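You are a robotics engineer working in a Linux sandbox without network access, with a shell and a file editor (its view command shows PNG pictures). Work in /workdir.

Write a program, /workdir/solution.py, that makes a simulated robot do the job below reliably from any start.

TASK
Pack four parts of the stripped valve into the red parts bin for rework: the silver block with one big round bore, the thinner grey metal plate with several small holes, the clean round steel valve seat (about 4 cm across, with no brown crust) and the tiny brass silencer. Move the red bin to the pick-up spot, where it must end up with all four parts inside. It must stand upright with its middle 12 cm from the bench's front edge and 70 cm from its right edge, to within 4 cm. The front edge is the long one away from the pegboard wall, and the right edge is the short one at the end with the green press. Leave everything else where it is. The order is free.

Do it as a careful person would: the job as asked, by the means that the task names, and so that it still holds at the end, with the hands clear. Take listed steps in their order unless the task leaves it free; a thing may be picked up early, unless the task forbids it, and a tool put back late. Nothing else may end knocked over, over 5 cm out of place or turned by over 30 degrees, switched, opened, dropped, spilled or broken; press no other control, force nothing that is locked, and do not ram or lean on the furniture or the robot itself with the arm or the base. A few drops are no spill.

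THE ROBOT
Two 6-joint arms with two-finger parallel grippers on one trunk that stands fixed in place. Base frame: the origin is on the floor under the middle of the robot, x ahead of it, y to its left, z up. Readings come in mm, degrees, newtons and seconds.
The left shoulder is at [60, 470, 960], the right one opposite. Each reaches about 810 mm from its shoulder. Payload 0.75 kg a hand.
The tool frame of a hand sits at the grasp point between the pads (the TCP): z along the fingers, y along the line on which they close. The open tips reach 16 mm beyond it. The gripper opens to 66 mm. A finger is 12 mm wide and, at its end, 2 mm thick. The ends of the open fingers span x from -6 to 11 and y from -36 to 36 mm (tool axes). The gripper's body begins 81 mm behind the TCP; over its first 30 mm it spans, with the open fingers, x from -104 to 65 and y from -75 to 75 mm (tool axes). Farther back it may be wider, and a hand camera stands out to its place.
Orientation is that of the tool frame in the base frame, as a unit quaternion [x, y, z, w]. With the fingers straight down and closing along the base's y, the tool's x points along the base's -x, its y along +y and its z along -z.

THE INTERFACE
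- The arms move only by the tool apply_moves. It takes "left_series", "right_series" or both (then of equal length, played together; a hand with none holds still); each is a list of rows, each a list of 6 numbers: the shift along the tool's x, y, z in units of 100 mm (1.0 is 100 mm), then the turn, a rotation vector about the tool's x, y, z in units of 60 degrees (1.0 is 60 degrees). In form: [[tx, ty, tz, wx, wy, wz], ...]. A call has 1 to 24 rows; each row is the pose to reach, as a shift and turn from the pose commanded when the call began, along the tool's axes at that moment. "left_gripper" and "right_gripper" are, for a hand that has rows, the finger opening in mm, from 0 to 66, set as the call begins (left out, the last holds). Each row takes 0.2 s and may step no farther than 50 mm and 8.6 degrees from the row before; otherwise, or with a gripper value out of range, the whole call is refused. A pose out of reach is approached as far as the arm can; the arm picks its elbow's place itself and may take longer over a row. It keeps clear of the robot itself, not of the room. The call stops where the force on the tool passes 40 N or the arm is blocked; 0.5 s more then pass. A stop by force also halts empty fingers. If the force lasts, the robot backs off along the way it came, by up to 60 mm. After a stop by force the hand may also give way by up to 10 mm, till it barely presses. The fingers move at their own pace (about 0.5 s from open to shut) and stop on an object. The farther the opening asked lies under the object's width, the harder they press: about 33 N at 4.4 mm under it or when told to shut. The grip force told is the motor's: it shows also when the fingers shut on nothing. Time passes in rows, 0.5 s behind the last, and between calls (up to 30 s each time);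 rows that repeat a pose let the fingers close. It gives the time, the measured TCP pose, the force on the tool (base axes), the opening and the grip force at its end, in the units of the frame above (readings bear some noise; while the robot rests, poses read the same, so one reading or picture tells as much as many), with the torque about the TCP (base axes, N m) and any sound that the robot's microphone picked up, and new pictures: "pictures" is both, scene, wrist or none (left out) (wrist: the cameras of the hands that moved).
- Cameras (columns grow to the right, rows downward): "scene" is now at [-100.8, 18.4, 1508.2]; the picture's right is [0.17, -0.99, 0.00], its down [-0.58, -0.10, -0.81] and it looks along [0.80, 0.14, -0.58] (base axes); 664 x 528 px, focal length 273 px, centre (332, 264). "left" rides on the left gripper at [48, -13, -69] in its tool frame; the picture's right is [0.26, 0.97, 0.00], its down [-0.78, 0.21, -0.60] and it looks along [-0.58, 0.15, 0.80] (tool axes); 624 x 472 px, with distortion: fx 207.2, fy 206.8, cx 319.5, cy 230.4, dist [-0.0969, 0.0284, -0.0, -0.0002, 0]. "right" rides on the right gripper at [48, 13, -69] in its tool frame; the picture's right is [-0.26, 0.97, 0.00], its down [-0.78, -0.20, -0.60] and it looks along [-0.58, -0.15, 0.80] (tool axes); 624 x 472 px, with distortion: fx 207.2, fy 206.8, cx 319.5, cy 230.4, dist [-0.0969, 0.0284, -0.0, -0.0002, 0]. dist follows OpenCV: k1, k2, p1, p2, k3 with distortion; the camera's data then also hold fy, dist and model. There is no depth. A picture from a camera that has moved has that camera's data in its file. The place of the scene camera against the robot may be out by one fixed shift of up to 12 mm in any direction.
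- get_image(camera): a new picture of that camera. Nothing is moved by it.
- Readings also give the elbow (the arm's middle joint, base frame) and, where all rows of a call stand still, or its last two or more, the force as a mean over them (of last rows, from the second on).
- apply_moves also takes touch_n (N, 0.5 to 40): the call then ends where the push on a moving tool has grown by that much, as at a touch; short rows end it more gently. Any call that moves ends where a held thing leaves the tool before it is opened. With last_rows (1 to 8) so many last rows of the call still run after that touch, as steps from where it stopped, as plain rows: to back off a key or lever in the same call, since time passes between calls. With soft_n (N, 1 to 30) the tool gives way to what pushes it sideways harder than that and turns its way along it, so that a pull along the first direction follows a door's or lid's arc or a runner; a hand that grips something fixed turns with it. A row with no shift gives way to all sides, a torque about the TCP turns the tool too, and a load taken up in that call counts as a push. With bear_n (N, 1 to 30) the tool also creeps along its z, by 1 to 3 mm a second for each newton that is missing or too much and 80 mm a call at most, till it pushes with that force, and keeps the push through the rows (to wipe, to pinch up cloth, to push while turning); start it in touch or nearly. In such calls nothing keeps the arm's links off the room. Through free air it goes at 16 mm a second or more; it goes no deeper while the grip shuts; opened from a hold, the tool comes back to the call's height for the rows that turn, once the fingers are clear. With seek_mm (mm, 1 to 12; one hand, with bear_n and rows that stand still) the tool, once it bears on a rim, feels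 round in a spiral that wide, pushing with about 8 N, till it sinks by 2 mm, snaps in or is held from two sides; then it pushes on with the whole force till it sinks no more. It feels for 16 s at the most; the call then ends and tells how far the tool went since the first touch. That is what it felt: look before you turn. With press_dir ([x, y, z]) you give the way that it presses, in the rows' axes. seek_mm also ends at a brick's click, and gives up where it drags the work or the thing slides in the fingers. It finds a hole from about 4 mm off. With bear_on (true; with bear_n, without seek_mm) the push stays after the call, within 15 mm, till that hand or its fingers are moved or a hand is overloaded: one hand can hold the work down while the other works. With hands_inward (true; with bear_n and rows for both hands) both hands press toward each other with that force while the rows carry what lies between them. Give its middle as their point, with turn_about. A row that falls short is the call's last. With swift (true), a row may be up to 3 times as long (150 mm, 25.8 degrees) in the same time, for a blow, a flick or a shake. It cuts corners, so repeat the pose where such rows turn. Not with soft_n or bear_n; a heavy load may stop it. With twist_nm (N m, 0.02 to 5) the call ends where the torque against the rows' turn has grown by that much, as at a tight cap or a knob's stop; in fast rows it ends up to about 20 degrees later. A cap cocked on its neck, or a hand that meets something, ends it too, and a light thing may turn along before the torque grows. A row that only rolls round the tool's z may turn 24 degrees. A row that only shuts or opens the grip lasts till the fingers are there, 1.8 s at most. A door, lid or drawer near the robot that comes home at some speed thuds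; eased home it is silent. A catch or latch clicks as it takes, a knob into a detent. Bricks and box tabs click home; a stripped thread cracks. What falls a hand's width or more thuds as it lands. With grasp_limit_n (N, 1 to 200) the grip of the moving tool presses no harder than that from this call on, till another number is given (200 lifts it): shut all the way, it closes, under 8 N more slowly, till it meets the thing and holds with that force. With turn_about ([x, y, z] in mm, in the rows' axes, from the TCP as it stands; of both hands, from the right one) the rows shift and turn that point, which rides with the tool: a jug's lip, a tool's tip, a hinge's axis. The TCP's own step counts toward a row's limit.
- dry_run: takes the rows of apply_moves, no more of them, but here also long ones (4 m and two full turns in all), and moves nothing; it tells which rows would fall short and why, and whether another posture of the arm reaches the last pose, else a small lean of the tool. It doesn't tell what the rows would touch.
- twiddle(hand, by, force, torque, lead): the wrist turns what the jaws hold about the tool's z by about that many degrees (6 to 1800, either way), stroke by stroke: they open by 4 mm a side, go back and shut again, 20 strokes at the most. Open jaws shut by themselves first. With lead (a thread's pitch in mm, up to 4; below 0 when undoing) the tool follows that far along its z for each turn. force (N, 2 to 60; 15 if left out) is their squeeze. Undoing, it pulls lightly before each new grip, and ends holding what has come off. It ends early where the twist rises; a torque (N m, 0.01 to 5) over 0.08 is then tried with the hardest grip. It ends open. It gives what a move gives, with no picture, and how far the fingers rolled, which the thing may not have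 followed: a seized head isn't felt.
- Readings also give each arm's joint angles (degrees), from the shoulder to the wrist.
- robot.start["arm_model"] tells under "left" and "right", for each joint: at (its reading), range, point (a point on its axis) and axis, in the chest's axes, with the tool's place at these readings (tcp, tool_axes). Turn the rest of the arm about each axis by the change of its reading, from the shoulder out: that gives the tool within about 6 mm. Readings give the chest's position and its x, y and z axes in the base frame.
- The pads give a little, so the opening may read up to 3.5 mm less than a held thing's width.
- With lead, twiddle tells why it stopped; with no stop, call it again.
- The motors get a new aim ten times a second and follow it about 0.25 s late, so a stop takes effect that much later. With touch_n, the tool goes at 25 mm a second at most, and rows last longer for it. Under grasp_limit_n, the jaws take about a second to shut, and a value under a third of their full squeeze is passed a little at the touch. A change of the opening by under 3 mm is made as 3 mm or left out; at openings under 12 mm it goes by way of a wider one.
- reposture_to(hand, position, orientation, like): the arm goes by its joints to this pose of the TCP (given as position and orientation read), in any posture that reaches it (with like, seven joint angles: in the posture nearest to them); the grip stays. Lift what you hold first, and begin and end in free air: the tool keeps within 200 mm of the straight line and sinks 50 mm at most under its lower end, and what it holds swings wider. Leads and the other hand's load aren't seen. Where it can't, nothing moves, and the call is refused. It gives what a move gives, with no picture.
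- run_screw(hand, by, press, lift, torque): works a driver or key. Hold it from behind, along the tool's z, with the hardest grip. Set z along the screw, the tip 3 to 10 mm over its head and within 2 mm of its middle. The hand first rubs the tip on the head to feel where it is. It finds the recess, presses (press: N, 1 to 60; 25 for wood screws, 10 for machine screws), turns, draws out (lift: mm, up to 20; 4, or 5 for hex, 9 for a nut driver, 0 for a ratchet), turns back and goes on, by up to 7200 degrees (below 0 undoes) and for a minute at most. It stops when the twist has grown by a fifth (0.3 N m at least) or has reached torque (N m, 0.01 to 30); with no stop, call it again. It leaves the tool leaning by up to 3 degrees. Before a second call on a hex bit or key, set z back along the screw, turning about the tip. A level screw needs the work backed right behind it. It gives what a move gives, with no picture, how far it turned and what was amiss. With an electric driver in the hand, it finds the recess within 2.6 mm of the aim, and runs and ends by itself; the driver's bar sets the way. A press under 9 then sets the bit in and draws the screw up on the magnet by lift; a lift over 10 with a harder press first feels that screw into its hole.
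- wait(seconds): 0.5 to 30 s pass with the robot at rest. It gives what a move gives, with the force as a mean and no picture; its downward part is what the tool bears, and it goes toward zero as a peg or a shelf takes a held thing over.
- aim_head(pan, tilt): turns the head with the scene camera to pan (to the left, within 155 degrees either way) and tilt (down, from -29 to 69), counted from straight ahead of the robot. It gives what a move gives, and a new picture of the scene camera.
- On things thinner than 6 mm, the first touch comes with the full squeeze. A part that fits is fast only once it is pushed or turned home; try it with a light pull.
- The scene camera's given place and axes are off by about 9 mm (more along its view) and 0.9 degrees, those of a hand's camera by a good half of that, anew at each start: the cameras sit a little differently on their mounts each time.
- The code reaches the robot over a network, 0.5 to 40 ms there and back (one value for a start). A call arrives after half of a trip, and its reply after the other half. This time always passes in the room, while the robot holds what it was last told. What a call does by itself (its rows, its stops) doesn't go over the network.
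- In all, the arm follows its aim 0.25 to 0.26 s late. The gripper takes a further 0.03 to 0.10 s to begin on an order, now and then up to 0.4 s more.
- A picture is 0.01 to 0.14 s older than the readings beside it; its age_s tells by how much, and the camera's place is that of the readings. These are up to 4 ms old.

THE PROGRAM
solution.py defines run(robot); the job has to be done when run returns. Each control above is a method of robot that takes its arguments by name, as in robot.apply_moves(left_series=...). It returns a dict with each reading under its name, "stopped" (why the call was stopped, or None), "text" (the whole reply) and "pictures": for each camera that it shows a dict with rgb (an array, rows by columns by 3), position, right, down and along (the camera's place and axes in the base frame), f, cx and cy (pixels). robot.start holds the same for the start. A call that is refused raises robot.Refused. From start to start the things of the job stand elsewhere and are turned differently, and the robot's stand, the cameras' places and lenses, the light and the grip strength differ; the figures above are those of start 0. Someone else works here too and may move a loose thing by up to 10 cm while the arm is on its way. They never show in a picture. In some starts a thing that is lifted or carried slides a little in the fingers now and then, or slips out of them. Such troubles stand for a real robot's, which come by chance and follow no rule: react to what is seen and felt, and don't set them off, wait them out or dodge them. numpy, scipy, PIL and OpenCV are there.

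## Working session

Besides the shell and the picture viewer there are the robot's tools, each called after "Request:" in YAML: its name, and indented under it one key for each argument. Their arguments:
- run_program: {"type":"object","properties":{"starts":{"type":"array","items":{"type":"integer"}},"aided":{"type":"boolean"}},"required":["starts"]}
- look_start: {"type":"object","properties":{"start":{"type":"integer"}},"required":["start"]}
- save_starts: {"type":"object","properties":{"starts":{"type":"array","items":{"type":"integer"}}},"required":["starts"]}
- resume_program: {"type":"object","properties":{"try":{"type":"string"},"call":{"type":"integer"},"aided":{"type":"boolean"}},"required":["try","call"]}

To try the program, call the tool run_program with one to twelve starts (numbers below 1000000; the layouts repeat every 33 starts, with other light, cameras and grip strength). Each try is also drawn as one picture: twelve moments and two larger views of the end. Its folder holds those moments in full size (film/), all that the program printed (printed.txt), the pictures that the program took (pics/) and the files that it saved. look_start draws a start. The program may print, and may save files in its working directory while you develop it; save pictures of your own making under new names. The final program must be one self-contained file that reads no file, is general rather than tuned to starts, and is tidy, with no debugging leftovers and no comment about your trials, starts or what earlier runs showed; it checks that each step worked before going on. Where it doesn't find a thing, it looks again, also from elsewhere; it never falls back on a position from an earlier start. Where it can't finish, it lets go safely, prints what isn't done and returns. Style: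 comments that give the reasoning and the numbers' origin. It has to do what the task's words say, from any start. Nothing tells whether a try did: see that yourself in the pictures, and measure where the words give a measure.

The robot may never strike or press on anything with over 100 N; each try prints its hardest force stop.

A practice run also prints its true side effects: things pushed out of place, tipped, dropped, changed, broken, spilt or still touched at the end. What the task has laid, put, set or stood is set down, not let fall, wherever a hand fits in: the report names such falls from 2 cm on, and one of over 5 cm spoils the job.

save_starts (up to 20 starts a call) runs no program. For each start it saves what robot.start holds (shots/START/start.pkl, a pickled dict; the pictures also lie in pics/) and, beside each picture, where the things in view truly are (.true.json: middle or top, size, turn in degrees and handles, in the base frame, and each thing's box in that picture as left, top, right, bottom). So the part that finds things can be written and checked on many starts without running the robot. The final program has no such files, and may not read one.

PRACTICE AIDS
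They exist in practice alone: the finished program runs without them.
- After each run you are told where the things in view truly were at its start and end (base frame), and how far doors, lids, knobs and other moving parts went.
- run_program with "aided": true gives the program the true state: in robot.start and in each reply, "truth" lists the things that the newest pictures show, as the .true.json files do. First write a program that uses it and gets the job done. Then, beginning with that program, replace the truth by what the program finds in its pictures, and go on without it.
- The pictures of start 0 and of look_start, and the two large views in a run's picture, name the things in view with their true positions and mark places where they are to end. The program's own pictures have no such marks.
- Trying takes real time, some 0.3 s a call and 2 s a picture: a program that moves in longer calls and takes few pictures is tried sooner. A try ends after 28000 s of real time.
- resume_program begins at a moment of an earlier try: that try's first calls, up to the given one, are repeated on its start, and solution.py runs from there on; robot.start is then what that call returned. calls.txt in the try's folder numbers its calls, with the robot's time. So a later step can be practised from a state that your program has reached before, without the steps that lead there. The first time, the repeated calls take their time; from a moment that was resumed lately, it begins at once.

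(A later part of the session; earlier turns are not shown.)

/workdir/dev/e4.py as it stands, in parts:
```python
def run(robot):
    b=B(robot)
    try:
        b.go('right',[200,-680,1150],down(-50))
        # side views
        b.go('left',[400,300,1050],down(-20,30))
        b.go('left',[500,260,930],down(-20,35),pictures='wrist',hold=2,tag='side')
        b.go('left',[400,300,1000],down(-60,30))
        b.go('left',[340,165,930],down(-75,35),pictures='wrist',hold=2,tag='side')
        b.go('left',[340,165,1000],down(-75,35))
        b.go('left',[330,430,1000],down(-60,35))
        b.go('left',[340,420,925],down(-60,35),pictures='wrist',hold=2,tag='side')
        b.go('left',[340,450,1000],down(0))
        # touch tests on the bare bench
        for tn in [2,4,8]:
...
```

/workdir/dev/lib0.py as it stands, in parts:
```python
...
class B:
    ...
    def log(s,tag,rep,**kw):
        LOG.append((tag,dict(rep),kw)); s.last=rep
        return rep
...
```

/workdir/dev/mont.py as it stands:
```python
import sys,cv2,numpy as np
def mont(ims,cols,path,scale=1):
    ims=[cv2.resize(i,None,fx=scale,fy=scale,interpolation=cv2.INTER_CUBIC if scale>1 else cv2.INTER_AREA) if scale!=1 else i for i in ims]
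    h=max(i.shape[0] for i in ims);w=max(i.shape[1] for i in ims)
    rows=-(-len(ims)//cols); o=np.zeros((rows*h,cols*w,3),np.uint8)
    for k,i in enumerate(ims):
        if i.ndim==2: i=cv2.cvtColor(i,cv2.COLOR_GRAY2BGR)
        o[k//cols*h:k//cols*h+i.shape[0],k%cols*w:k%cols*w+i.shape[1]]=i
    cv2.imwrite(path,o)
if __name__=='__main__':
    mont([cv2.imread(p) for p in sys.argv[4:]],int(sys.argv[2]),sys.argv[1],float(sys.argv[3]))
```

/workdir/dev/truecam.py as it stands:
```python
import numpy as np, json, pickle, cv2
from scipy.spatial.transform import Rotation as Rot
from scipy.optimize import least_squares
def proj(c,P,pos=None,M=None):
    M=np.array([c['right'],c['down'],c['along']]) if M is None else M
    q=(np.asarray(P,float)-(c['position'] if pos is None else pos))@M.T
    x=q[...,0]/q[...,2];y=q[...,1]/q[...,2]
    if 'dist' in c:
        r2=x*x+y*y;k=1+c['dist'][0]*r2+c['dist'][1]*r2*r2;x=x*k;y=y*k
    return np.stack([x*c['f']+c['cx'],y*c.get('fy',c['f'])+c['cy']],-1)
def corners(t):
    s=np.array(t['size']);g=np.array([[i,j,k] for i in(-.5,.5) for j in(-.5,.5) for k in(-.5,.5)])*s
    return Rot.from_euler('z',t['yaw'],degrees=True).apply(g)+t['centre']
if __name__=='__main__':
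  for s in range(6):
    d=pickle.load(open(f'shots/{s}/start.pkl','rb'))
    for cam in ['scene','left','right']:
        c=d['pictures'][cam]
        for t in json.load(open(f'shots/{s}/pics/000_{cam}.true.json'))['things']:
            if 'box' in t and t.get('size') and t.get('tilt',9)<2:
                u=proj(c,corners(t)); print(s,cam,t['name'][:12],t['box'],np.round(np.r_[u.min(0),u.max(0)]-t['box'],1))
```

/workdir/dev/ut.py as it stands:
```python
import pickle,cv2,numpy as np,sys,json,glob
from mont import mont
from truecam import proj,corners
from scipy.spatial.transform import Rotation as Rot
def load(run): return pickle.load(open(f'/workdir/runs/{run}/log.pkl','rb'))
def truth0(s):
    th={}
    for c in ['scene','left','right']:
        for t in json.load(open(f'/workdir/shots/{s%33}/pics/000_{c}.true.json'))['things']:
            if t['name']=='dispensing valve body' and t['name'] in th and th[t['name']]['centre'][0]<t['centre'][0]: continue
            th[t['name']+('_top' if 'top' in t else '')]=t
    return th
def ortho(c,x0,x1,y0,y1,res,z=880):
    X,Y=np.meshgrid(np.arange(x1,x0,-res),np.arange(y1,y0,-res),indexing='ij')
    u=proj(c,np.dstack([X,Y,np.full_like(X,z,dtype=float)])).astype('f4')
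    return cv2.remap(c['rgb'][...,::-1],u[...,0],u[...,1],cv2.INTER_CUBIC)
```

View /workdir/v/a.png

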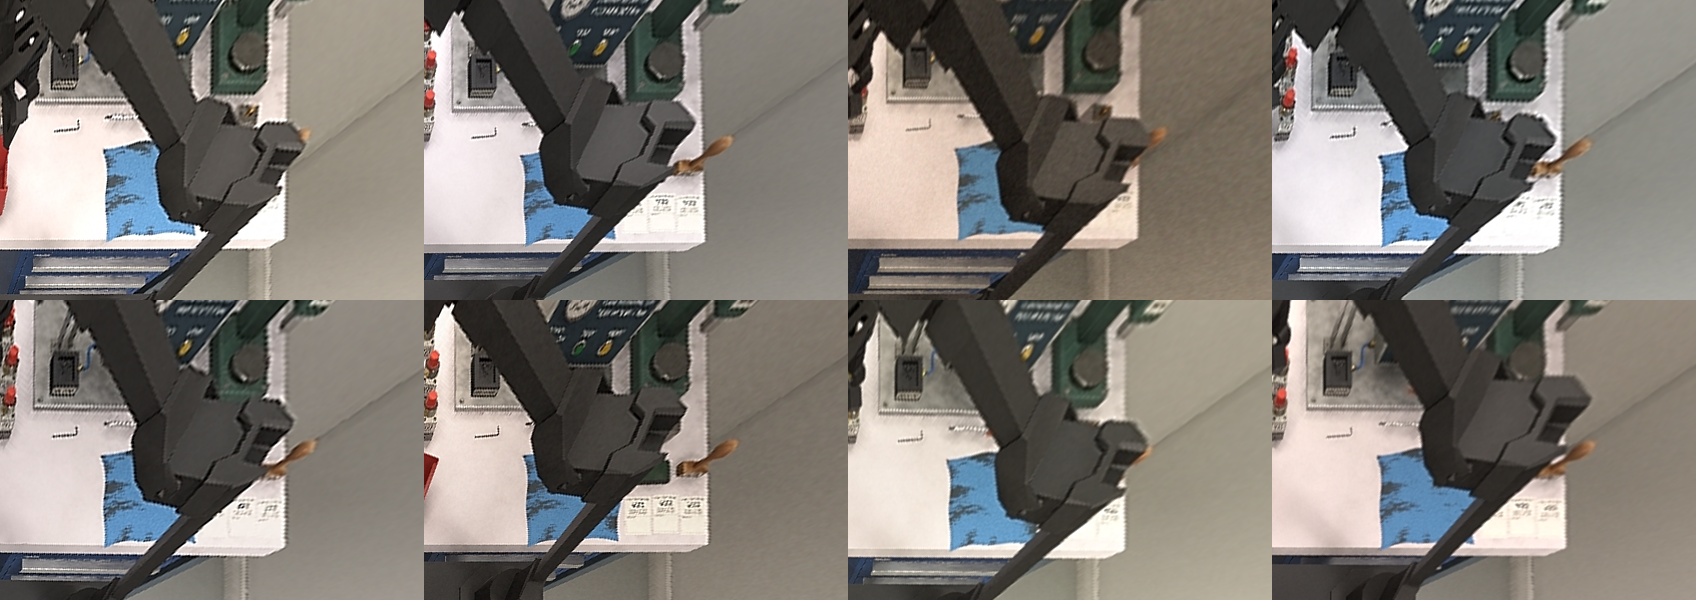

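```bash
cd /workdir/dev; cat > p_cam.py <<'E'
import cv2
import numpy as np
from scipy import ndimage, optimize
from scipy.spatial.transform import Rotation

BENCH_Z = 880.0

def turn(rotvec):
    return Rotation.from_rotvec(np.asarray(rotvec, float), degrees=True).as_matrix()

def heading(deg):
    return np.array([np.cos(np.radians(deg)), np.sin(np.radians(deg)), 0.0])

class View:
    def __init__(self, picture):
        self.rgb = picture["rgb"].astype(np.float32)
        self.pos = np.array(picture["position"], float)
        self.axes = Rotation.from_matrix(np.c_[picture["right"], picture["down"], picture["along"]]).as_matrix()
        self.focal = np.array([picture["f"], picture.get("fy", picture["f"])])
        self.centre = np.array([picture["cx"], picture["cy"]])
        self.k = np.array(picture.get("dist", [0, 0]))[:2]
        self.log = np.log(self.rgb + 12.0)
        self.grey = self.log.mean(2)

    def moved(self, shift, rotvec):
        other = object.__new__(View)
        other.__dict__.update(self.__dict__)
        other.pos = self.pos + self.axes @ shift
        other.axes = self.axes @ turn(rotvec)
        return other

    def project(self, points):
        q = (np.asarray(points, float) - self.pos) @ self.axes
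        xy = q[..., :2] / np.maximum(q[..., 2:], 1e-3)
        r2 = (xy ** 2).sum(-1, keepdims=True)
        return xy * (1 + self.k[0] * r2 + self.k[1] * r2 ** 2) * self.focal + self.centre - 0.5

    def rays(self, pixels):
        seen = (np.asarray(pixels, float) + 0.5 - self.centre) / self.focal
        xy = seen
        for _ in range(8):
            r2 = (xy ** 2).sum(-1, keepdims=True)
            xy = seen / (1 + self.k[0] * r2 + self.k[1] * r2 ** 2)
        return np.concatenate([xy, np.ones_like(xy[..., :1])], -1) @ self.axes.T

    def on_level(self, pixels, z=BENCH_Z):
        d = self.rays(pixels)
        return self.pos + d * (z - self.pos[2]) / d[..., 2:]

    def sample(self, image, pixels):
        uv = np.clip(pixels, -1e4, 1e4).astype(np.float32)
        flat = uv.reshape(-1, uv.shape[-2], 2) if uv.ndim > 1 else uv.reshape(1,1,2)
        out = cv2.remap(image, flat[..., 0], flat[..., 1], cv2.INTER_LINEAR, borderValue=(np.nan,) * 4)
        return out.reshape(uv.shape[:-1] + image.shape[2:])

def steps(view, a, b, across, offsets, n=70):
    pts = np.linspace(a, b, n)[:, None] + offsets[None, :, None] * across
    px = view.project(pts)
    return px, view.sample(view.grey, px)

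def find_edge(view, a, b, inward, lo, hi, cap, swing, gap=4):
    """Strongest straight brightening toward `inward`, lo..hi mm from the line a-b."""
    offs = np.arange(lo - swing - gap, hi + swing + gap + 1.0)
    px, g = steps(view, a, b, inward, offs)
    rise = np.nan_to_num(np.roll(g, -gap, 1) - np.roll(g, gap, 1))
    vote = np.tanh(rise / cap)
    rows = np.arange(len(g)); cols = np.arange(swing + gap, len(offs) - swing - gap)
    slant = np.rint(np.arange(-swing, swing + 1)[:, None] * np.linspace(-1, 1, len(g))).astype(int)
    score = vote[rows[None, :, None], cols[None, None, :] + slant[:, :, None]].mean(1)
    i, j = np.unravel_index(score.argmax(), score.shape)
    found = []
    for r in rows:
        c = cols[j] + slant[i, r]
        w = np.diff(g[r, c - gap:c + gap + 1])
        if np.isfinite(w).all() and w.sum() > cap * .5:
            w = np.maximum(w, 0) ** 2
            found.append((w @ (px[r, c - gap:c + gap] + px[r, c - gap + 1:c + gap + 1])) / (2 * w.sum()))
    return a + inward * offs[cols[j] + slant[i, 0]], b + inward * offs[cols[j] + slant[i, -1]], np.array(found), score[i, j]
E
cat > t_cal.py <<'E'
from ut import *
from p_cam import *
import time
np.set_printoptions(precision=2,suppress=True,linewidth=170)
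X,Y=np.eye(3)[:2]
def edges(v):
    a,b,low,s1=find_edge(v,np.array([0,550,880.]),np.array([0,-850,880.]),X,130,400,.3,60)
    a,b,top,s2=find_edge(v,a,b,X,10,40,.06,6)
    c=b+(b-a)/np.linalg.norm(b-a)*0
    p,q,right,s3=find_edge(v,c+[5,0,0],c+[450,0,0],Y,-450,100,.2,25,gap=8)
    return low,top,right,(s1,s2,s3),(a,b,p,q)
for s in [0,1,3,6,7,8,9,10]:
    L=load(f'005_start{s}'); bx,by,_=truth0(s)['workbench top_top']['top']
    V=[View(r['pictures']['scene']) for t,r,k in L if t=='head']
    t0=time.time();E=[edges(v) for v in V]
    if s<2:
      for e in E: print([len(x) for x in e[:3]],np.array(e[3]),np.array([e[4][0][0]-bx+330,e[4][1][0]-bx+330,e[4][2][1]-by+1050,e[4][3][1]-by+1050]))
    def res(x,truth=False):
        o=[];n=heading(x[7]);m=heading(x[7]+90)
        for i,(v,e) in enumerate(zip(V,E)):
            w=v.moved(x[:3],x[3:6])
            if len(e[0]): o.append(w.on_level(e[0],880-x[9])@n-x[6])
            if len(e[1]): o.append(w.on_level(e[1])@n-x[6])
            if i<3 and abs(e[4][2][1]-by+1050)<80: o.append((w.on_level(e[2])@m-x[8])/2)
        o.append(x[:3]/9)
        if truth: o.append(np.array([x[6]-bx+330,x[7]*10,x[8]-by+1050])*30)
        return np.concatenate(o)
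    x0=np.r_[np.zeros(6),bx-330,0,by-1050,35]
    for tr in(False,True):
        r=optimize.least_squares(res,x0,loss='cauchy',f_scale=.7,args=(tr,))
        print(s,tr,r.x-x0,'med',np.median(np.abs(r.fun)).round(2),round(r.cost,1))
E
python3 t_cal.py
```

```text
[53, 52, 52] [0.75 0.66 0.62] [-1.  5.  7.  3.]
[57, 52, 56] [0.8  0.61 0.7 ] [11. 13. 14. 18.]
[56, 55, 46] [0.79 0.73 0.43] [-10.  -6.  26.  10.]
[48, 44, 0] [0.68 0.57 0.  ] [   1.   -5. -375. -425.]
[69, 67, 63] [0.98 0.92 0.78] [ -3. -11.  62.  44.]
[66, 67, 59] [0.93 0.9  0.68] [ 6.  6. 34. 24.]
[61, 60, 29] [0.87 0.79 0.39] [ 5. -1. 65. 51.]
[0, 0, 0] [0. 0. 0.] [ -94. -226. -375. -425.]
0 False [  2.06   3.84 -23.15  -0.54   0.27  -0.26 -11.43   0.02  17.32   1.66] med 0.37 102.4
0 True [ -3.46  -2.98 -22.54  -0.29   0.19  -0.6    0.     0.47   0.01   2.  ] med 0.62 194.2
[50, 51, 65] [0.71 0.71 0.85] [-13.  -5.  25.  35.]
[42, 46, 65] [0.6  0.63 0.85] [-11.   1.  16.  20.]
[53, 51, 41] [0.75 0.7  0.4 ] [-12.  -4.  38.  40.]
[43, 44, 0] [0.61 0.63 0.  ] [ -13.   13. -275. -325.]
[62, 61, 26] [0.88 0.86 0.31] [-14.   6. 220. 222.]
[63, 62, 41] [0.87 0.85 0.52] [-15.  -1.  -7.  25.]
[54, 54, 0] [0.76 0.76 0.01] [-15.   3. 259. 241.]
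[0, 0, 0] [0. 0. 0.] [ -44. -176. -275. -325.]
1 False [ 6.19  2.29 -1.29  0.52 -0.27  0.65 -1.71  0.01 13.59  3.01] med 0.23 58.2
1 True [ 6.22  2.19 -1.3   0.51 -0.27  0.65 -1.64  0.   13.54  3.01] med 0.24 63.5
3 False [ -0.68   5.37 -13.53  -0.28  -0.    -0.2   -1.46  -0.02   8.6    3.63] med 0.22 57.2
3 True [ -2.86   2.65 -13.39  -0.15  -0.04  -0.34   3.65   0.17   0.01   3.77] med 0.34 93.4
6 False [ -5.89  -1.49 -16.53  -0.33  -0.03  -0.31  -8.56  -0.01   5.75   2.28] med 0.31 86.5
6 True [ -7.02  -3.25 -16.57  -0.24  -0.05  -0.39  -5.61   0.09   0.     2.29] med 0.37 103.0
7 False [ 6.9   6.75  3.08  0.46 -0.89 -0.41 -4.8   0.03 17.55  2.43] med 0.34 101.3
7 True [ 2.59  1.22  3.64  0.71 -0.97 -0.7   4.55  0.41  0.01  2.57] med 0.6 188.9
8 False [ 4.74 -1.54  4.97  0.28 -0.4   0.28 -0.67 -0.01 10.95  2.74] med 0.25 61.6
8 True [ 4.68 -2.11  5.04  0.29 -0.41  0.27 -0.    0.   10.1   2.76] med 0.25 65.1
9 False [-5.52 -6.53  2.39  0.54  0.32 -0.42 -5.92  0.01  5.17  2.85] med 0.31 83.1
9 True [-6.6  -8.38  2.52  0.61  0.28 -0.5  -2.99  0.12  0.    2.83] med 0.33 98.4
10 False [-1.61 10.09 17.92  0.6  -0.45  0.17 -8.9  -0.04  6.05  2.36] med 0.27 103.8
10 True [-1.81  9.88 18.    0.62 -0.47  0.14 -8.41 -0.    5.15  2.34] med 0.27 109.7
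```

```bash
cd /workdir/dev; cat > t_cal2.py <<'E'
from ut import *
from p_cam import *
import time
np.set_printoptions(precision=2,suppress=True,linewidth=170)
for s in [0,1,3,6,7,8,9,10]:
    L=load(f'005_start{s}'); bx,by,_=truth0(s)['workbench top_top']['top']
    H=[r for t,r,k in L if t=='head'][:7]
    V=[View(r['pictures']['scene']) for r in H]
    def resb(x):
        o=[]
        for v,r in zip(V,H):
            w=v.moved(x[:3],x[3:6]); w.pos=w.pos+x[6:9]
            for t in r['truth']:
                if 'box' in t and t['name'] in('cylinder block','manifold plate','solenoid coil','ink pad','dust cap','stem guide block','parts scale') and t.get('size'):
                    u=w.project(corners(t))+.5; b=np.array(t['box'],float)
                    if b.min()>0 and b[2]<664 and b[3]<528: o.append((u.min(0)+u.max(0))/2-(b[:2]+b[2:])/2)
        o.append(x[6:9]/3);o.append(x[:3]/30)
        return np.concatenate(o)
    r=optimize.least_squares(resb,np.zeros(9),loss='soft_l1',f_scale=.5)
    print(s,'box ',r.x,len(r.fun),np.median(np.abs(r.fun)).round(2))
    t0=time.time()
    sift=cv2.SIFT_create(1500,enable_precise_upscale=True)
    F=[sift.detectAndCompute(cv2.cvtColor(v.rgb.astype('u1'),cv2.COLOR_RGB2GRAY),None) for v in V]
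    M=[]
    for i in range(len(V)):
      for j in range(i):
        m=[a for a,b in cv2.BFMatcher().knnMatch(F[i][1],F[j][1],k=2) if a.distance<.7*b.distance]
        if len(m)>10: M.append((i,j,np.array([F[i][0][a.queryIdx].pt for a in m]),np.array([F[j][0][a.trainIdx].pt for a in m])))
    def resf(x):
        W=[v.moved(x[:3],x[3:6]) for v in V];o=[]
        for i,j,a,b in M:
            da=W[i].rays(a);db=W[j].rays(b);n=np.cross(W[j].pos-W[i].pos,da);n/=np.linalg.norm(n,axis=1,keepdims=True)
            o.append((n*db).sum(1)/np.linalg.norm(db,axis=1)*280)
        o.append(x[:3]/20)
        return np.concatenate(o)
    r=optimize.least_squares(resf,np.zeros(6),loss='cauchy',f_scale=.3)
    print(s,'sift',r.x,len(r.fun),np.median(np.abs(r.fun)).round(2),round(time.time()-t0,1))
E
python3 t_cal2.py
```

```text
0 box  [0. 0. 0. 0. 0. 0. 0. 0. 0.] 6 0.0
0 sift [ 3.02 -4.75 -0.76 -0.62  0.25 -0.25] 1205 0.33 0.8
1 box  [0. 0. 0. 0. 0. 0. 0. 0. 0.] 6 0.0
1 sift [ 6.44  1.93  0.4   0.48 -0.29  0.67] 1276 0.29 0.8
3 box  [0. 0. 0. 0. 0. 0. 0. 0. 0.] 6 0.0
3 sift [-0.79  2.58  0.53 -0.33  0.04 -0.16] 2071 0.34 0.9
6 box  [0. 0. 0. 0. 0. 0. 0. 0. 0.] 6 0.0
6 sift [-6.59 -7.18 -0.79 -0.37 -0.06 -0.3 ] 1397 0.36 0.8
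7 box  [0. 0. 0. 0. 0. 0. 0. 0. 0.] 6 0.0
7 sift [ 6.01  6.86  0.6   0.42 -0.8  -0.34] 1107 0.35 1.1
8 box  [0. 0. 0. 0. 0. 0. 0. 0. 0.] 6 0.0
8 sift [ 3.87 -0.92 -0.29  0.27 -0.35  0.29] 1211 0.34 0.7
9 box  [0. 0. 0. 0. 0. 0. 0. 0. 0.] 6 0.0
9 sift [-5.76 -6.01 -1.14  0.51  0.4  -0.38] 1725 0.37 0.8
10 box  [0. 0. 0. 0. 0. 0. 0. 0. 0.] 6 0.0
10 sift [-2.06 11.2   0.26  0.56 -0.45  0.16] 1804 0.36 0.9
```

```bash
cd /workdir/dev
cat > t_seg.py <<'E'
from ut import *
from p_cam import *
ims=[]
for s in [0,3,7,9]:
    L=load(f'005_start{s}'); T=truth0(s)
    v=View([r['pictures']['scene'] for t,r,k in L if t=='head'][6])
    w=View([r['pictures']['left'] for t,r,k in L if t=='cylinder block'][0])
    for vv in (v,w):
        c=vv.project(T['cylinder block']['centre']).astype(int); h=60 if vv is v else 100
        sl=np.s_[max(0,c[1]-h):c[1]+h,max(0,c[0]-h):c[0]+h]
        l=cv2.GaussianBlur(vv.log,(0,0),.7)
        m=l[...,1]-(l[...,0]+l[...,2])/2; yb=(l[...,0]+l[...,1])/2-l[...,2]
        for a in [vv.rgb[sl][...,::-1],128+(m-np.median(m[sl]))[sl]*1500,128+(yb-np.median(yb[sl]))[sl]*600]:
            ims.append(cv2.resize(np.clip(a,0,255).astype('u1'),(260,260),interpolation=cv2.INTER_CUBIC))
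mont(ims,6,'../v/a.png')
E
python3 t_seg.py
```

```text
(no output)
```

View /workdir/v/a.png

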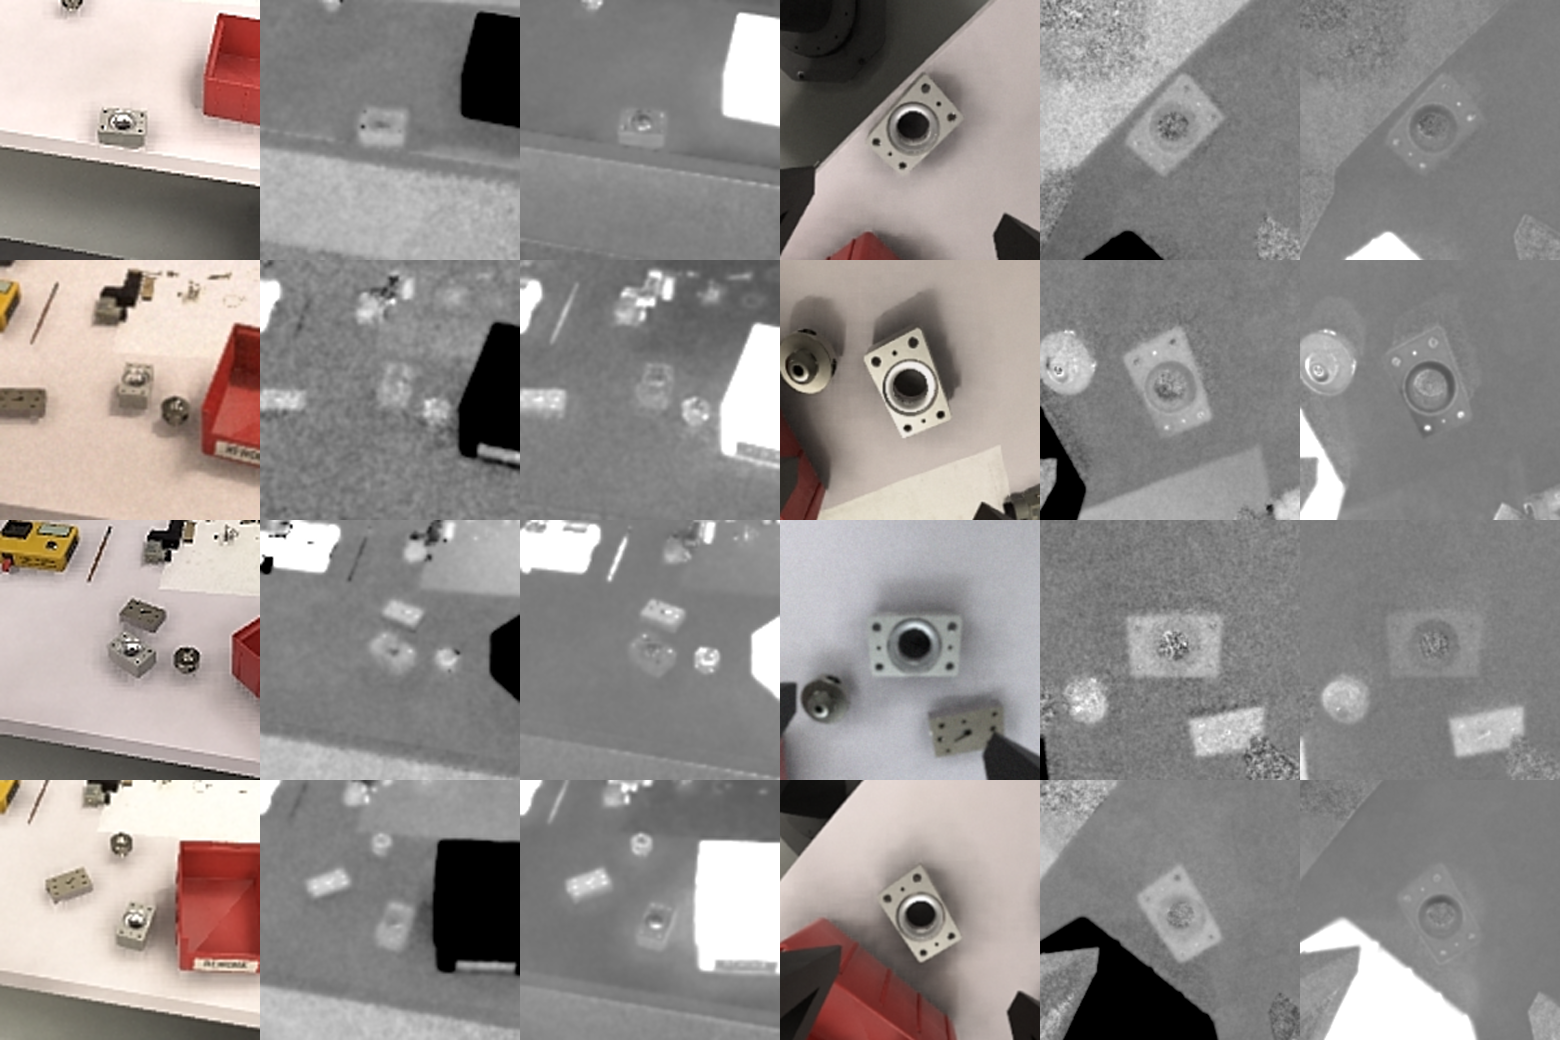

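```bash
cd /workdir/dev
cat > t_bin.py <<'E'
from ut import *
from p_cam import *
np.set_printoptions(precision=2,suppress=True,linewidth=170)
CAL={0:[2.5,0,-23,-.58,.26,-.26],1:[6.3,2.1,-1.3,.5,-.28,.66],3:[-.7,4,-13.5,-.3,0.02,-.18],6:[-6.2,-4,-16.5,-.35,-.05,-.3],7:[6.5,6.8,3,.44,-.85,-.38],8:[4.3,-1.2,5,.28,-.38,.28],9:[-5.6,-6.3,2.4,.52,.36,-.4],10:[-1.8,10.6,18,.58,-.45,.16]}
def box(x0,x1,y0,y1,z0,z1): return np.array([[x,y,z] for x in(x0,x1) for y in(y0,y1) for z in(z0,z1)],float)
def solids(w,l,h,hf,t=3):
    return [box(-w,w,-l,l,0,hf),box(-w,-w+t,-l,l,0,h),box(w-t,w,-l,l,0,h),box(-w,w,l-t,l,0,h)]
def sil(v,S,pose,step=4):
    R=turn([0,0,pose[3]]); W=[s@R.T+pose[:3] for s in S]
    flat=lambda P:(P[:,:2]-v.pos[:2])*((v.pos[2]-880)/(v.pos[2]-P[:,2:]))
    H=[w[cv2.convexHull(flat(w).astype('f4'),returnPoints=False)[:,0]] for w in W]
    out=[];T=[]
    for h in H:
        for a,b in zip(h,np.roll(h,-1,0)):
            fa,fb=flat(np.array([a,b]));L=np.linalg.norm(fb-fa);n=int(L/step)
            if n<1: continue
            P=a+(b-a)*((np.arange(n)+.5)/n)[:,None];nn=np.array([fb[1]-fa[1],fa[0]-fb[0]])/L
            for p,f in zip(P,flat(P)+nn*1.0):
                if all(cv2.pointPolygonTest(flat(o).astype('f4'),tuple(f),False)<0 for o in H): out.append(p);T.append([*nn,0])
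    return np.array(out),np.array(T)
def red(v):
    c=v.rgb; return np.clip((c[...,0]-c[...,1])/(c[...,0]+c[...,1]+25),0,1).astype('f4')
def meas(v,P,N,rng=4):
    u=v.project(P);tang=v.project(P+np.cross(N,[0,0,1])*.5)-u; n=v.project(P+N*.5)-u
    tang/=np.linalg.norm(tang,axis=1,keepdims=True);n-=tang*(n*tang).sum(1,keepdims=True);n/=np.linalg.norm(n,axis=1,keepdims=True)
    o=np.arange(-rng,rng+.1,.5);px=u[:,None]+o[None,:,None]*n[:,None]
    g=v.sample(v.rgb[...,1].copy(),px);r=v.sample(red(v),px)
    w=np.maximum(np.diff(g,axis=1),0)**2;ok=(r[:,0]>.25)&(r[:,-1]<.12)&(g[:,-1]-g[:,0]>40)
    e=(w*(o[1:]-.25)).sum(1)/(w.sum(1)+1e-9)
    return ok,u+e[:,None]*n,n
if __name__=='__main__':
  for s in CAL:
    L=load(f'005_start{s}'); t=truth0(s)['rework bin']
    V=[View(r['pictures']['scene']).moved(CAL[s][:3],CAL[s][3:]) for tg,r,k in L if tg=='head'][3:7]
    T=[x for x in [r for tg,r,k in L if tg=='head'][6]['truth'] if x['name']=='rework bin' and 'centre' in x][0]
    x=np.array([*T['centre'][:2],T['yaw'],60.5,84,80,42.]);x0=x.copy()
    for it in range(4):
        D=[]
        for v in V:
            pose=np.r_[x[:2],880,x[2]];P,N=sil(v,solids(*x[3:]),pose);ok,e,n=meas(v,P,N)
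            loc=(P-pose[:3])@turn([0,0,x[2]]);D.append((v,loc[ok],e[ok],n[ok]))
        xo=x.copy()
        def res(x):
            o=[]
            for v,loc,e,n in D:
                q=loc*[x[3]/xo[3],x[4]/xo[4],1];q[:,2]=np.interp(loc[:,2],[0,xo[6],xo[5]],[0,x[6],x[5]])
                o.append(((v.project(q@turn([0,0,x[2]]).T+[x[0],x[1],880])-e)*n).sum(1))
            return np.concatenate(o+[(x[3:]-x0[3:])*.05])
        r=optimize.least_squares(res,x,loss='soft_l1',f_scale=.3);x=r.x
    print(s,T['yaw'],'err',x[:3]-x0[:3],'dims',x[3:],np.median(abs(r.fun)).round(2))
E
python3 t_bin.py
```

```text
0 -3.0 err [-10.3    6.15  -0.21] dims [53.83 81.83 87.12 46.24] 0.2
1 111.0 err [ 3.79  4.26 -0.5 ] dims [57.09 85.87 81.35 31.98] 0.21
3 -97.0 err [-5.34 -2.84 -0.95] dims [59.09 73.86 87.49 45.28] 0.24
6 96.0 err [-5.35 -4.62 -0.1 ] dims [57.97 80.92 84.4  42.99] 0.22
7 -40.0 err [-3.33  7.63 -0.04] dims [58.61 79.71 79.29 41.73] 0.17
8 160.0 err [-4.99  2.64 -0.15] dims [54.03 81.55 88.15 43.83] 0.22
9 -82.0 err [-10.21  -3.97   0.34] dims [58.58 74.98 88.89 55.3 ] 0.24
10 77.0 err [-11.4   -1.37  -0.39] dims [59.76 77.93 86.6  48.46] 0.14
```

```bash
cd /workdir/dev; cat > t_bin2.py <<'E'
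from t_bin import *
def sol(d):
    wb,wt,bb,bt,fb,fm,ft,hf,h=d
    wm=wb+(wt-wb)*hf/h;bm=bb+(bt-bb)*hf/h
    low=np.array([[s*w,y,z] for s in(-1,1) for w,y,z in[(wb,bb,0),(wb,-fb,0),(wm,bm,hf),(wm,-fm,hf)]])
    side=lambda s:np.array([[s*(w-t),y,z] for t in(0,3) for w,y,z in[(wm,bm,hf),(wm,-fm,hf),(wt,bt,h),(wt,-ft,h)]])
    back=np.array([[s*w,y-t,z] for s in(-1,1) for t in(0,3) for w,y,z in[(wm,bm,hf),(wt,bt,h)]])
    return [low,side(-1),side(1),back]
views=[]
L=load('006_start0');T=truth0(0)['rework bin']
views+=[(View(r['pictures']['right']),T) for t,r,k in [x for x in L if x[0]=='side'][3:6]]
for s in CAL:
    L=load(f'005_start{s}')
    for t,r,k in L:
        if 'right' in r.get('pictures',{}) and t!='start':
            T=[x for x in r['truth'] if x['name']=='rework bin' and 'centre' in x]
            if T and t!='sil': views.append((View(r['pictures']['right']),T[0]))
print(len(views))
d=np.array([60,60,83,83,83,83,83,42,80.]);X=np.zeros((len(views),6))
for it in range(14):
    D=[]
    for (v,T),x in zip(views,X):
        w=v.moved(x[:3],x[3:]);pose=np.r_[T['centre'][:2],880,T['yaw']]
        S=sol(d);P,N=sil(w,S,pose);ok,e,n=meas(w,P,N,[20,14,10,8,6,5,4][it] if it<7 else 3)
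        loc=(P-pose[:3])@turn([0,0,pose[3]])
        V=np.vstack(S);A=[]
        for p in loc[ok]:
            k=[];
            dv=V[:,None]-V[None];tt=np.clip(((p-V[None])*dv).sum(-1)/((dv**2).sum(-1)+1e-9),0,1);ds=np.linalg.norm(V[None]+tt[...,None]*dv-p,axis=-1)
            i,j=np.unravel_index(ds.argmin(),ds.shape);a=np.zeros(len(V));a[i]+=tt[i,j];a[j]+=1-tt[i,j];A.append(a)
        D.append((v,pose,np.array(A),e[ok],n[ok]))
    def res(z):
        dd=np.r_[z[:8],80];V=np.vstack(sol(dd));o=[(z[:8]-[60,60,83,83,83,83,83,42])*(.1 if it>3 else 5)]
        for (v,pose,A,e,n),x in zip(D,z[8:].reshape(-1,6)):
            if len(A): o.append(((v.moved(x[:3],x[3:]).project(A@V@turn([0,0,pose[3]]).T+pose[:3])-e)*n).sum(1))
            o.append(x/[8,8,8,3,3,3]*.5)
        return np.concatenate(o)
    r=optimize.least_squares(res,np.r_[d[:8],X.ravel()],loss='soft_l1',f_scale=.4,max_nfev=8);d[:8]=r.x[:8];X=r.x[8:].reshape(-1,6)
print(d,np.median(abs(r.fun)));ims=[]
for (v,T),x in zip(views,X):
    w=v.moved(x[:3],x[3:]);tcp=v.pos+v.axes@[0,0,85]
    print('tcp shift',w.pos+w.axes@[0,0,85]-tcp,'rot',v.axes@x[3:])
    P,N=sil(w,sol(d),np.r_[T['centre'][:2],880,T['yaw']]);u=w.project(P);c=u.mean(0).astype(int)
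    im=cv2.resize(v.rgb[...,::-1].astype('u1'),None,fx=2,fy=2,interpolation=cv2.INTER_CUBIC)
    for p in u: cv2.circle(im,tuple(np.rint(p*2+.5).astype(int)),1,(0,255,0),-1)
    y0=max(0,c[1]*2-270);x0=max(0,c[0]*2-280);ims.append(im[y0:y0+540,x0:x0+560])
mont(ims[:3],3,'../v/a.png')
E
python3 t_bin2.py
```

```text
19
[56.22 60.53 82.41 83.57 77.4  82.17 82.49 42.27 80.  ] 0.1422945248131593
tcp shift [ 4.18  3.48 -4.71] rot [ 0.66  2.38 -3.78]
tcp shift [-1.65 -1.89 -5.62] rot [ 4.1   1.6  -2.54]
tcp shift [ 0.27  0.23 -6.17] rot [ 1.26  0.46 -4.34]
tcp shift [  0.2   -3.02 -21.35] rot [ 3.94  0.76 -4.6 ]
tcp shift [ 0.47  1.49 -5.12] rot [ 1.12  1.68 -4.53]
tcp shift [-1.86  1.37 -8.57] rot [-3.75 -2.16  4.36]
tcp shift [  6.7   -1.75 -17.8 ] rot [-0.44 -2.13  4.16]
tcp shift [12.48 -2.99 -4.31] rot [-1.17 -3.64  0.42]
tcp shift [ 5.72 -0.15  4.45] rot [ 0.75 -3.15  0.7 ]
tcp shift [ 5.41  1.5  -7.44] rot [-1.61  0.54  1.89]
tcp shift [ 3.4  -0.39 -6.03] rot [-0.64 -1.95  2.37]
tcp shift [-0.19 -0.73 -0.2 ] rot [ 1.3   0.42 -2.89]
tcp shift [-0.12  4.3  -1.5 ] rot [ 2.56  0.42 -2.93]
tcp shift [ 8.58 -2.27  3.1 ] rot [-0.65 -3.45  0.02]
tcp shift [ 6.75  1.43 -3.3 ] rot [-5.47 -7.15  0.96]
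tcp shift [-1.51  8.7  -1.68] rot [ 1.65 -1.72  0.79]
tcp shift [-2.63  8.73 -3.31] rot [ 1.81 -0.75  1.47]
tcp shift [16.86  4.49 -9.47] rot [-1.79  3.11  4.28]
tcp shift [  7.73  -0.45 -14.91] rot [-0.09  0.83  4.02]
```

View /workdir/v/a.png

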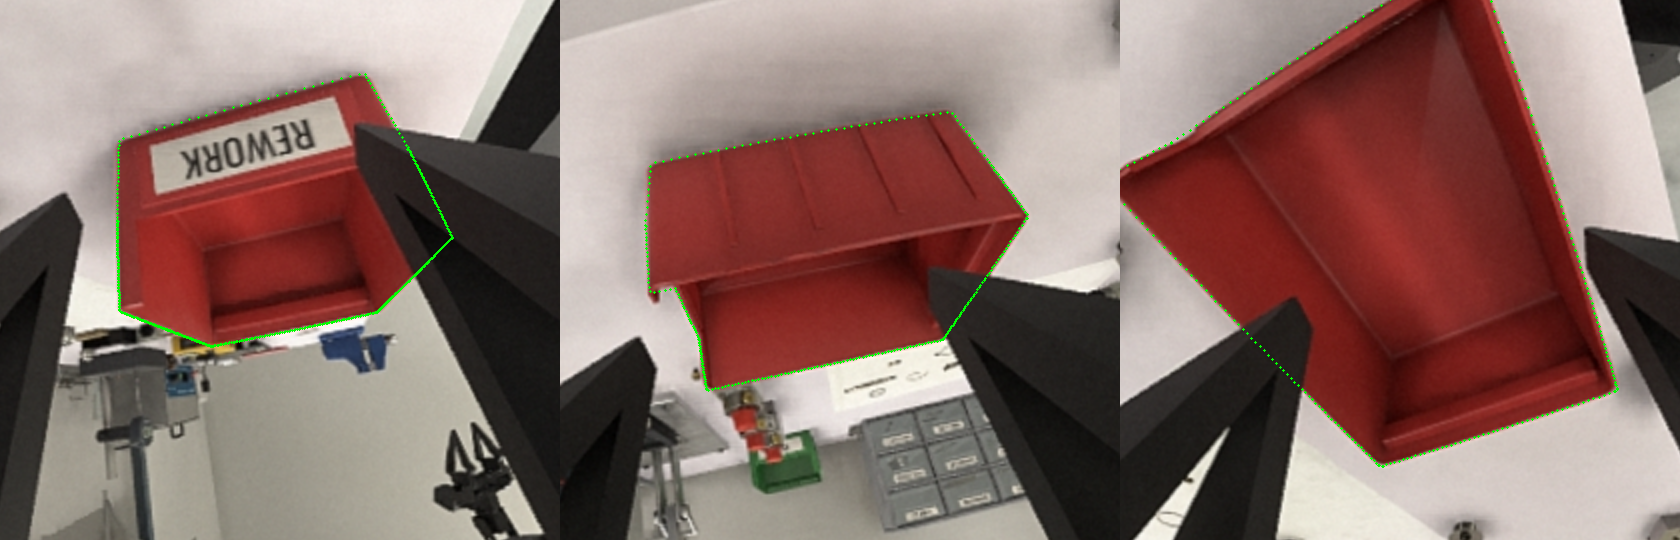

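```bash
cd /workdir/dev
cat > t_tip.py <<'E'
from ut import *
from p_cam import *
L=load('004_start2');ims=[]
for h in ['right','left']:
    r=[r for t,r,k in L if h in r.get('pictures',{}) and t=='go'][0]
    v=View(r['pictures'][h]);p=np.array(r[h+'_position']);R=Rot.from_quat(r[h+'_orientation']).as_matrix()
    im=cv2.resize((255*(v.rgb[150:270,220:440,::-1]/255)**.5).astype('u1'),None,fx=4,fy=4,interpolation=cv2.INTER_CUBIC)
    for s in(-1,1):
        for x in(-6,6):
            for z in(16,0,-16):
                u=(v.project(p+R@[x,33*s,z])-[220,150])*4+1.5;cv2.circle(im,tuple(np.rint(u).astype(int)),3,(0,255,0) if x>0 else (0,0,255),-1)
    ims.append(im)
mont(ims,2,'../v/a.png')
E
python3 t_tip.py
```

```text
(no output)
```

View /workdir/v/a.png

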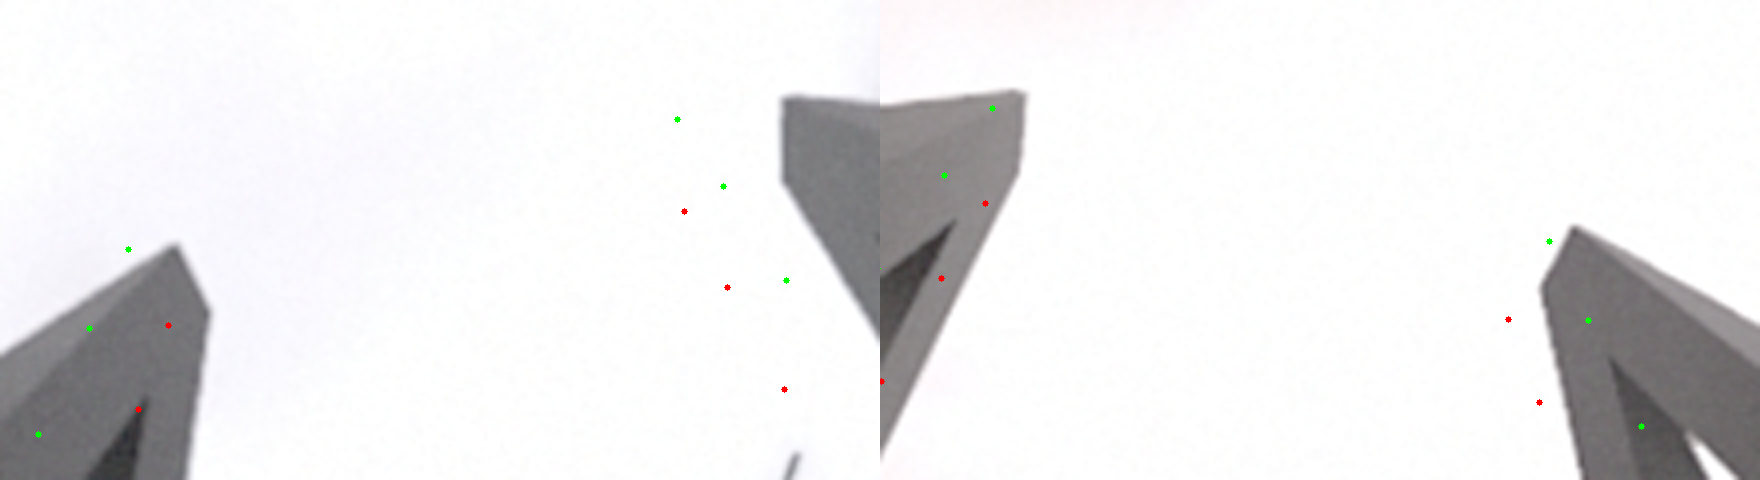

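```bash
cd /workdir/dev; cat > t_tip2.py <<'E'
from ut import *
from p_cam import *
np.set_printoptions(precision=2,suppress=True,linewidth=170)
def toolview(r,h):
    v=View(r['pictures'][h]);p=np.array(r[h+'_position']);R=Rot.from_quat(r[h+'_orientation']).as_matrix()
    v.pos=R.T@(v.pos-p);v.axes=R.T@v.axes;return v,r[h+'_grip_width']
def poly(d,w,s):
    t,a,b,c,e=d
    # -x inner edge, end edge, +x outer edge
    return np.array([[-t-a*25,s*(w/2+e*25),-9],[-t,s*w/2,16],[t,s*w/2,16],[t,s*(w/2+1.5),16],[t+b*25,s*(w/2+1.5+c*25),-9]])
def pts(d,w):
    P=[];T=[];S=[]
    for s in(-1,1):
        q=poly(d,w,s)
        for i,n in((0,10),(1,7),(3,10)):
            f=np.linspace(.1,.9,n)[:,None];P.append(q[i]+(q[i+1]-q[i])*f);T.append(np.tile(q[i+1]-q[i],(n,1))*s)
    return np.vstack(P),np.vstack(T)
def nrm(v,P,T):
    u=v.project(P);t=v.project(P+T*.01)-u;t/=np.linalg.norm(t,axis=1,keepdims=True);return u,np.c_[t[:,1],-t[:,0]]
data=[]
L=load('004_start2')
for h in['left','right']: data.append([toolview(r,h) for t,r,k in L if h in r.get('pictures',{}) and t=='go'][:5])
for s in [0,1,3,6,7,8,9,10]:
    L=load(f'005_start{s}')
    for h in['left','right']: data.append([toolview(r,h) for t,r,k in L if h in r.get('pictures',{}) and t!='start'][:3])
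d=np.array([5.5,.25,.4,.4,0]);X=np.zeros((len(data),6))
sg=1
for k,vs in enumerate(data):
    P,T=pts(d,66);G=np.stack(np.meshgrid(*[np.arange(-14,14.1,1.)]*3),-1).reshape(-1,3);sc=0
    for v,w in vs[:3]:
        P,T=pts(d,w);u,n=nrm(v,P,T);U=v.project(P[None]-(G@v.axes.T)[:,None])
        sc=sc+np.nan_to_num(np.tanh(v.sample(v.grey,U+n*2.5)-v.sample(v.grey,U-n*2.5))).mean(1)
    if k==0: print(sc.max(),sc.min()); sg=1 if sc.max()>-sc.min() else -1
    X[k,:3]=G[(sc*sg).argmax()]
for it in range(6):
    D=[]
    for vs,x in zip(data,X):
        for v,w in vs:
            P,T=pts(d,w);u,n=nrm(v.moved(x[:3],x[3:]),P,T);n=n*sg;o=np.arange(-4,4.1,.5);g=v.sample(v.rgb[...,1].copy(),u[:,None]+o[None,:,None]*n[:,None])
            wt=np.maximum(np.diff(g,axis=1),0)**2;e=(wt*(o[1:]-.25)).sum(1)/(wt.sum(1)+1e-9);D.append((g[:,-1]-g[:,0]>50,u+e[:,None]*n,n))
    def res(z):
        o=[];i=0
        for vs,x in zip(data,z[5:].reshape(-1,6)):
            for v,w in vs:
                ok,e,n=D[i];i+=1;o.append(((v.moved(x[:3],x[3:]).project(pts(z[:5],w)[0])-e)*n).sum(1)[ok])
            o.append(x/[4,4,6,.3,.3,.3]*.3)
        return np.concatenate(o)
    r=optimize.least_squares(res,np.r_[d,X.ravel()],loss='soft_l1',f_scale=.4,max_nfev=5);d=r.x[:5];X=r.x[5:].reshape(-1,6)
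print(sg,d,np.median(abs(r.fun)));print(X);print(X.mean(0))
E
python3 t_tip2.py
```

```text
1.5022906 -0.16327617
1 [5.5  0.25 0.4  0.4  0.  ] 1.3683082615039737
[[ -3.   1.   1.   0.   0.   0.]
 [ -8.   0.  10.   0.   0.   0.]
 [  2.  -1.   6.   0.   0.   0.]
 [ -1.  -4.   6.   0.   0.   0.]
 [ -3.   2.   5.   0.   0.   0.]
 [ -7.  -5.  14.   0.   0.   0.]
 [  4.   3.   4.   0.   0.   0.]
 [ -3.   4.   1.   0.   0.   0.]
 [  0.   5.   6.   0.   0.   0.]
 [  0.   2.   4.   0.   0.   0.]
 [  5.   5.   9.   0.   0.   0.]
 [  0.   1.   4.   0.   0.   0.]
 [  1.   0.   1.   0.   0.   0.]
 [  1.   0.   2.   0.   0.   0.]
 [ -6.   3.   2.   0.   0.   0.]
 [  2.   1.   6.   0.   0.   0.]
 [ -2.  -1.   4.   0.   0.   0.]
 [  7.  -2. -14.   0.   0.   0.]]
[-0.61  0.78  3.94  0.    0.    0.  ]
```

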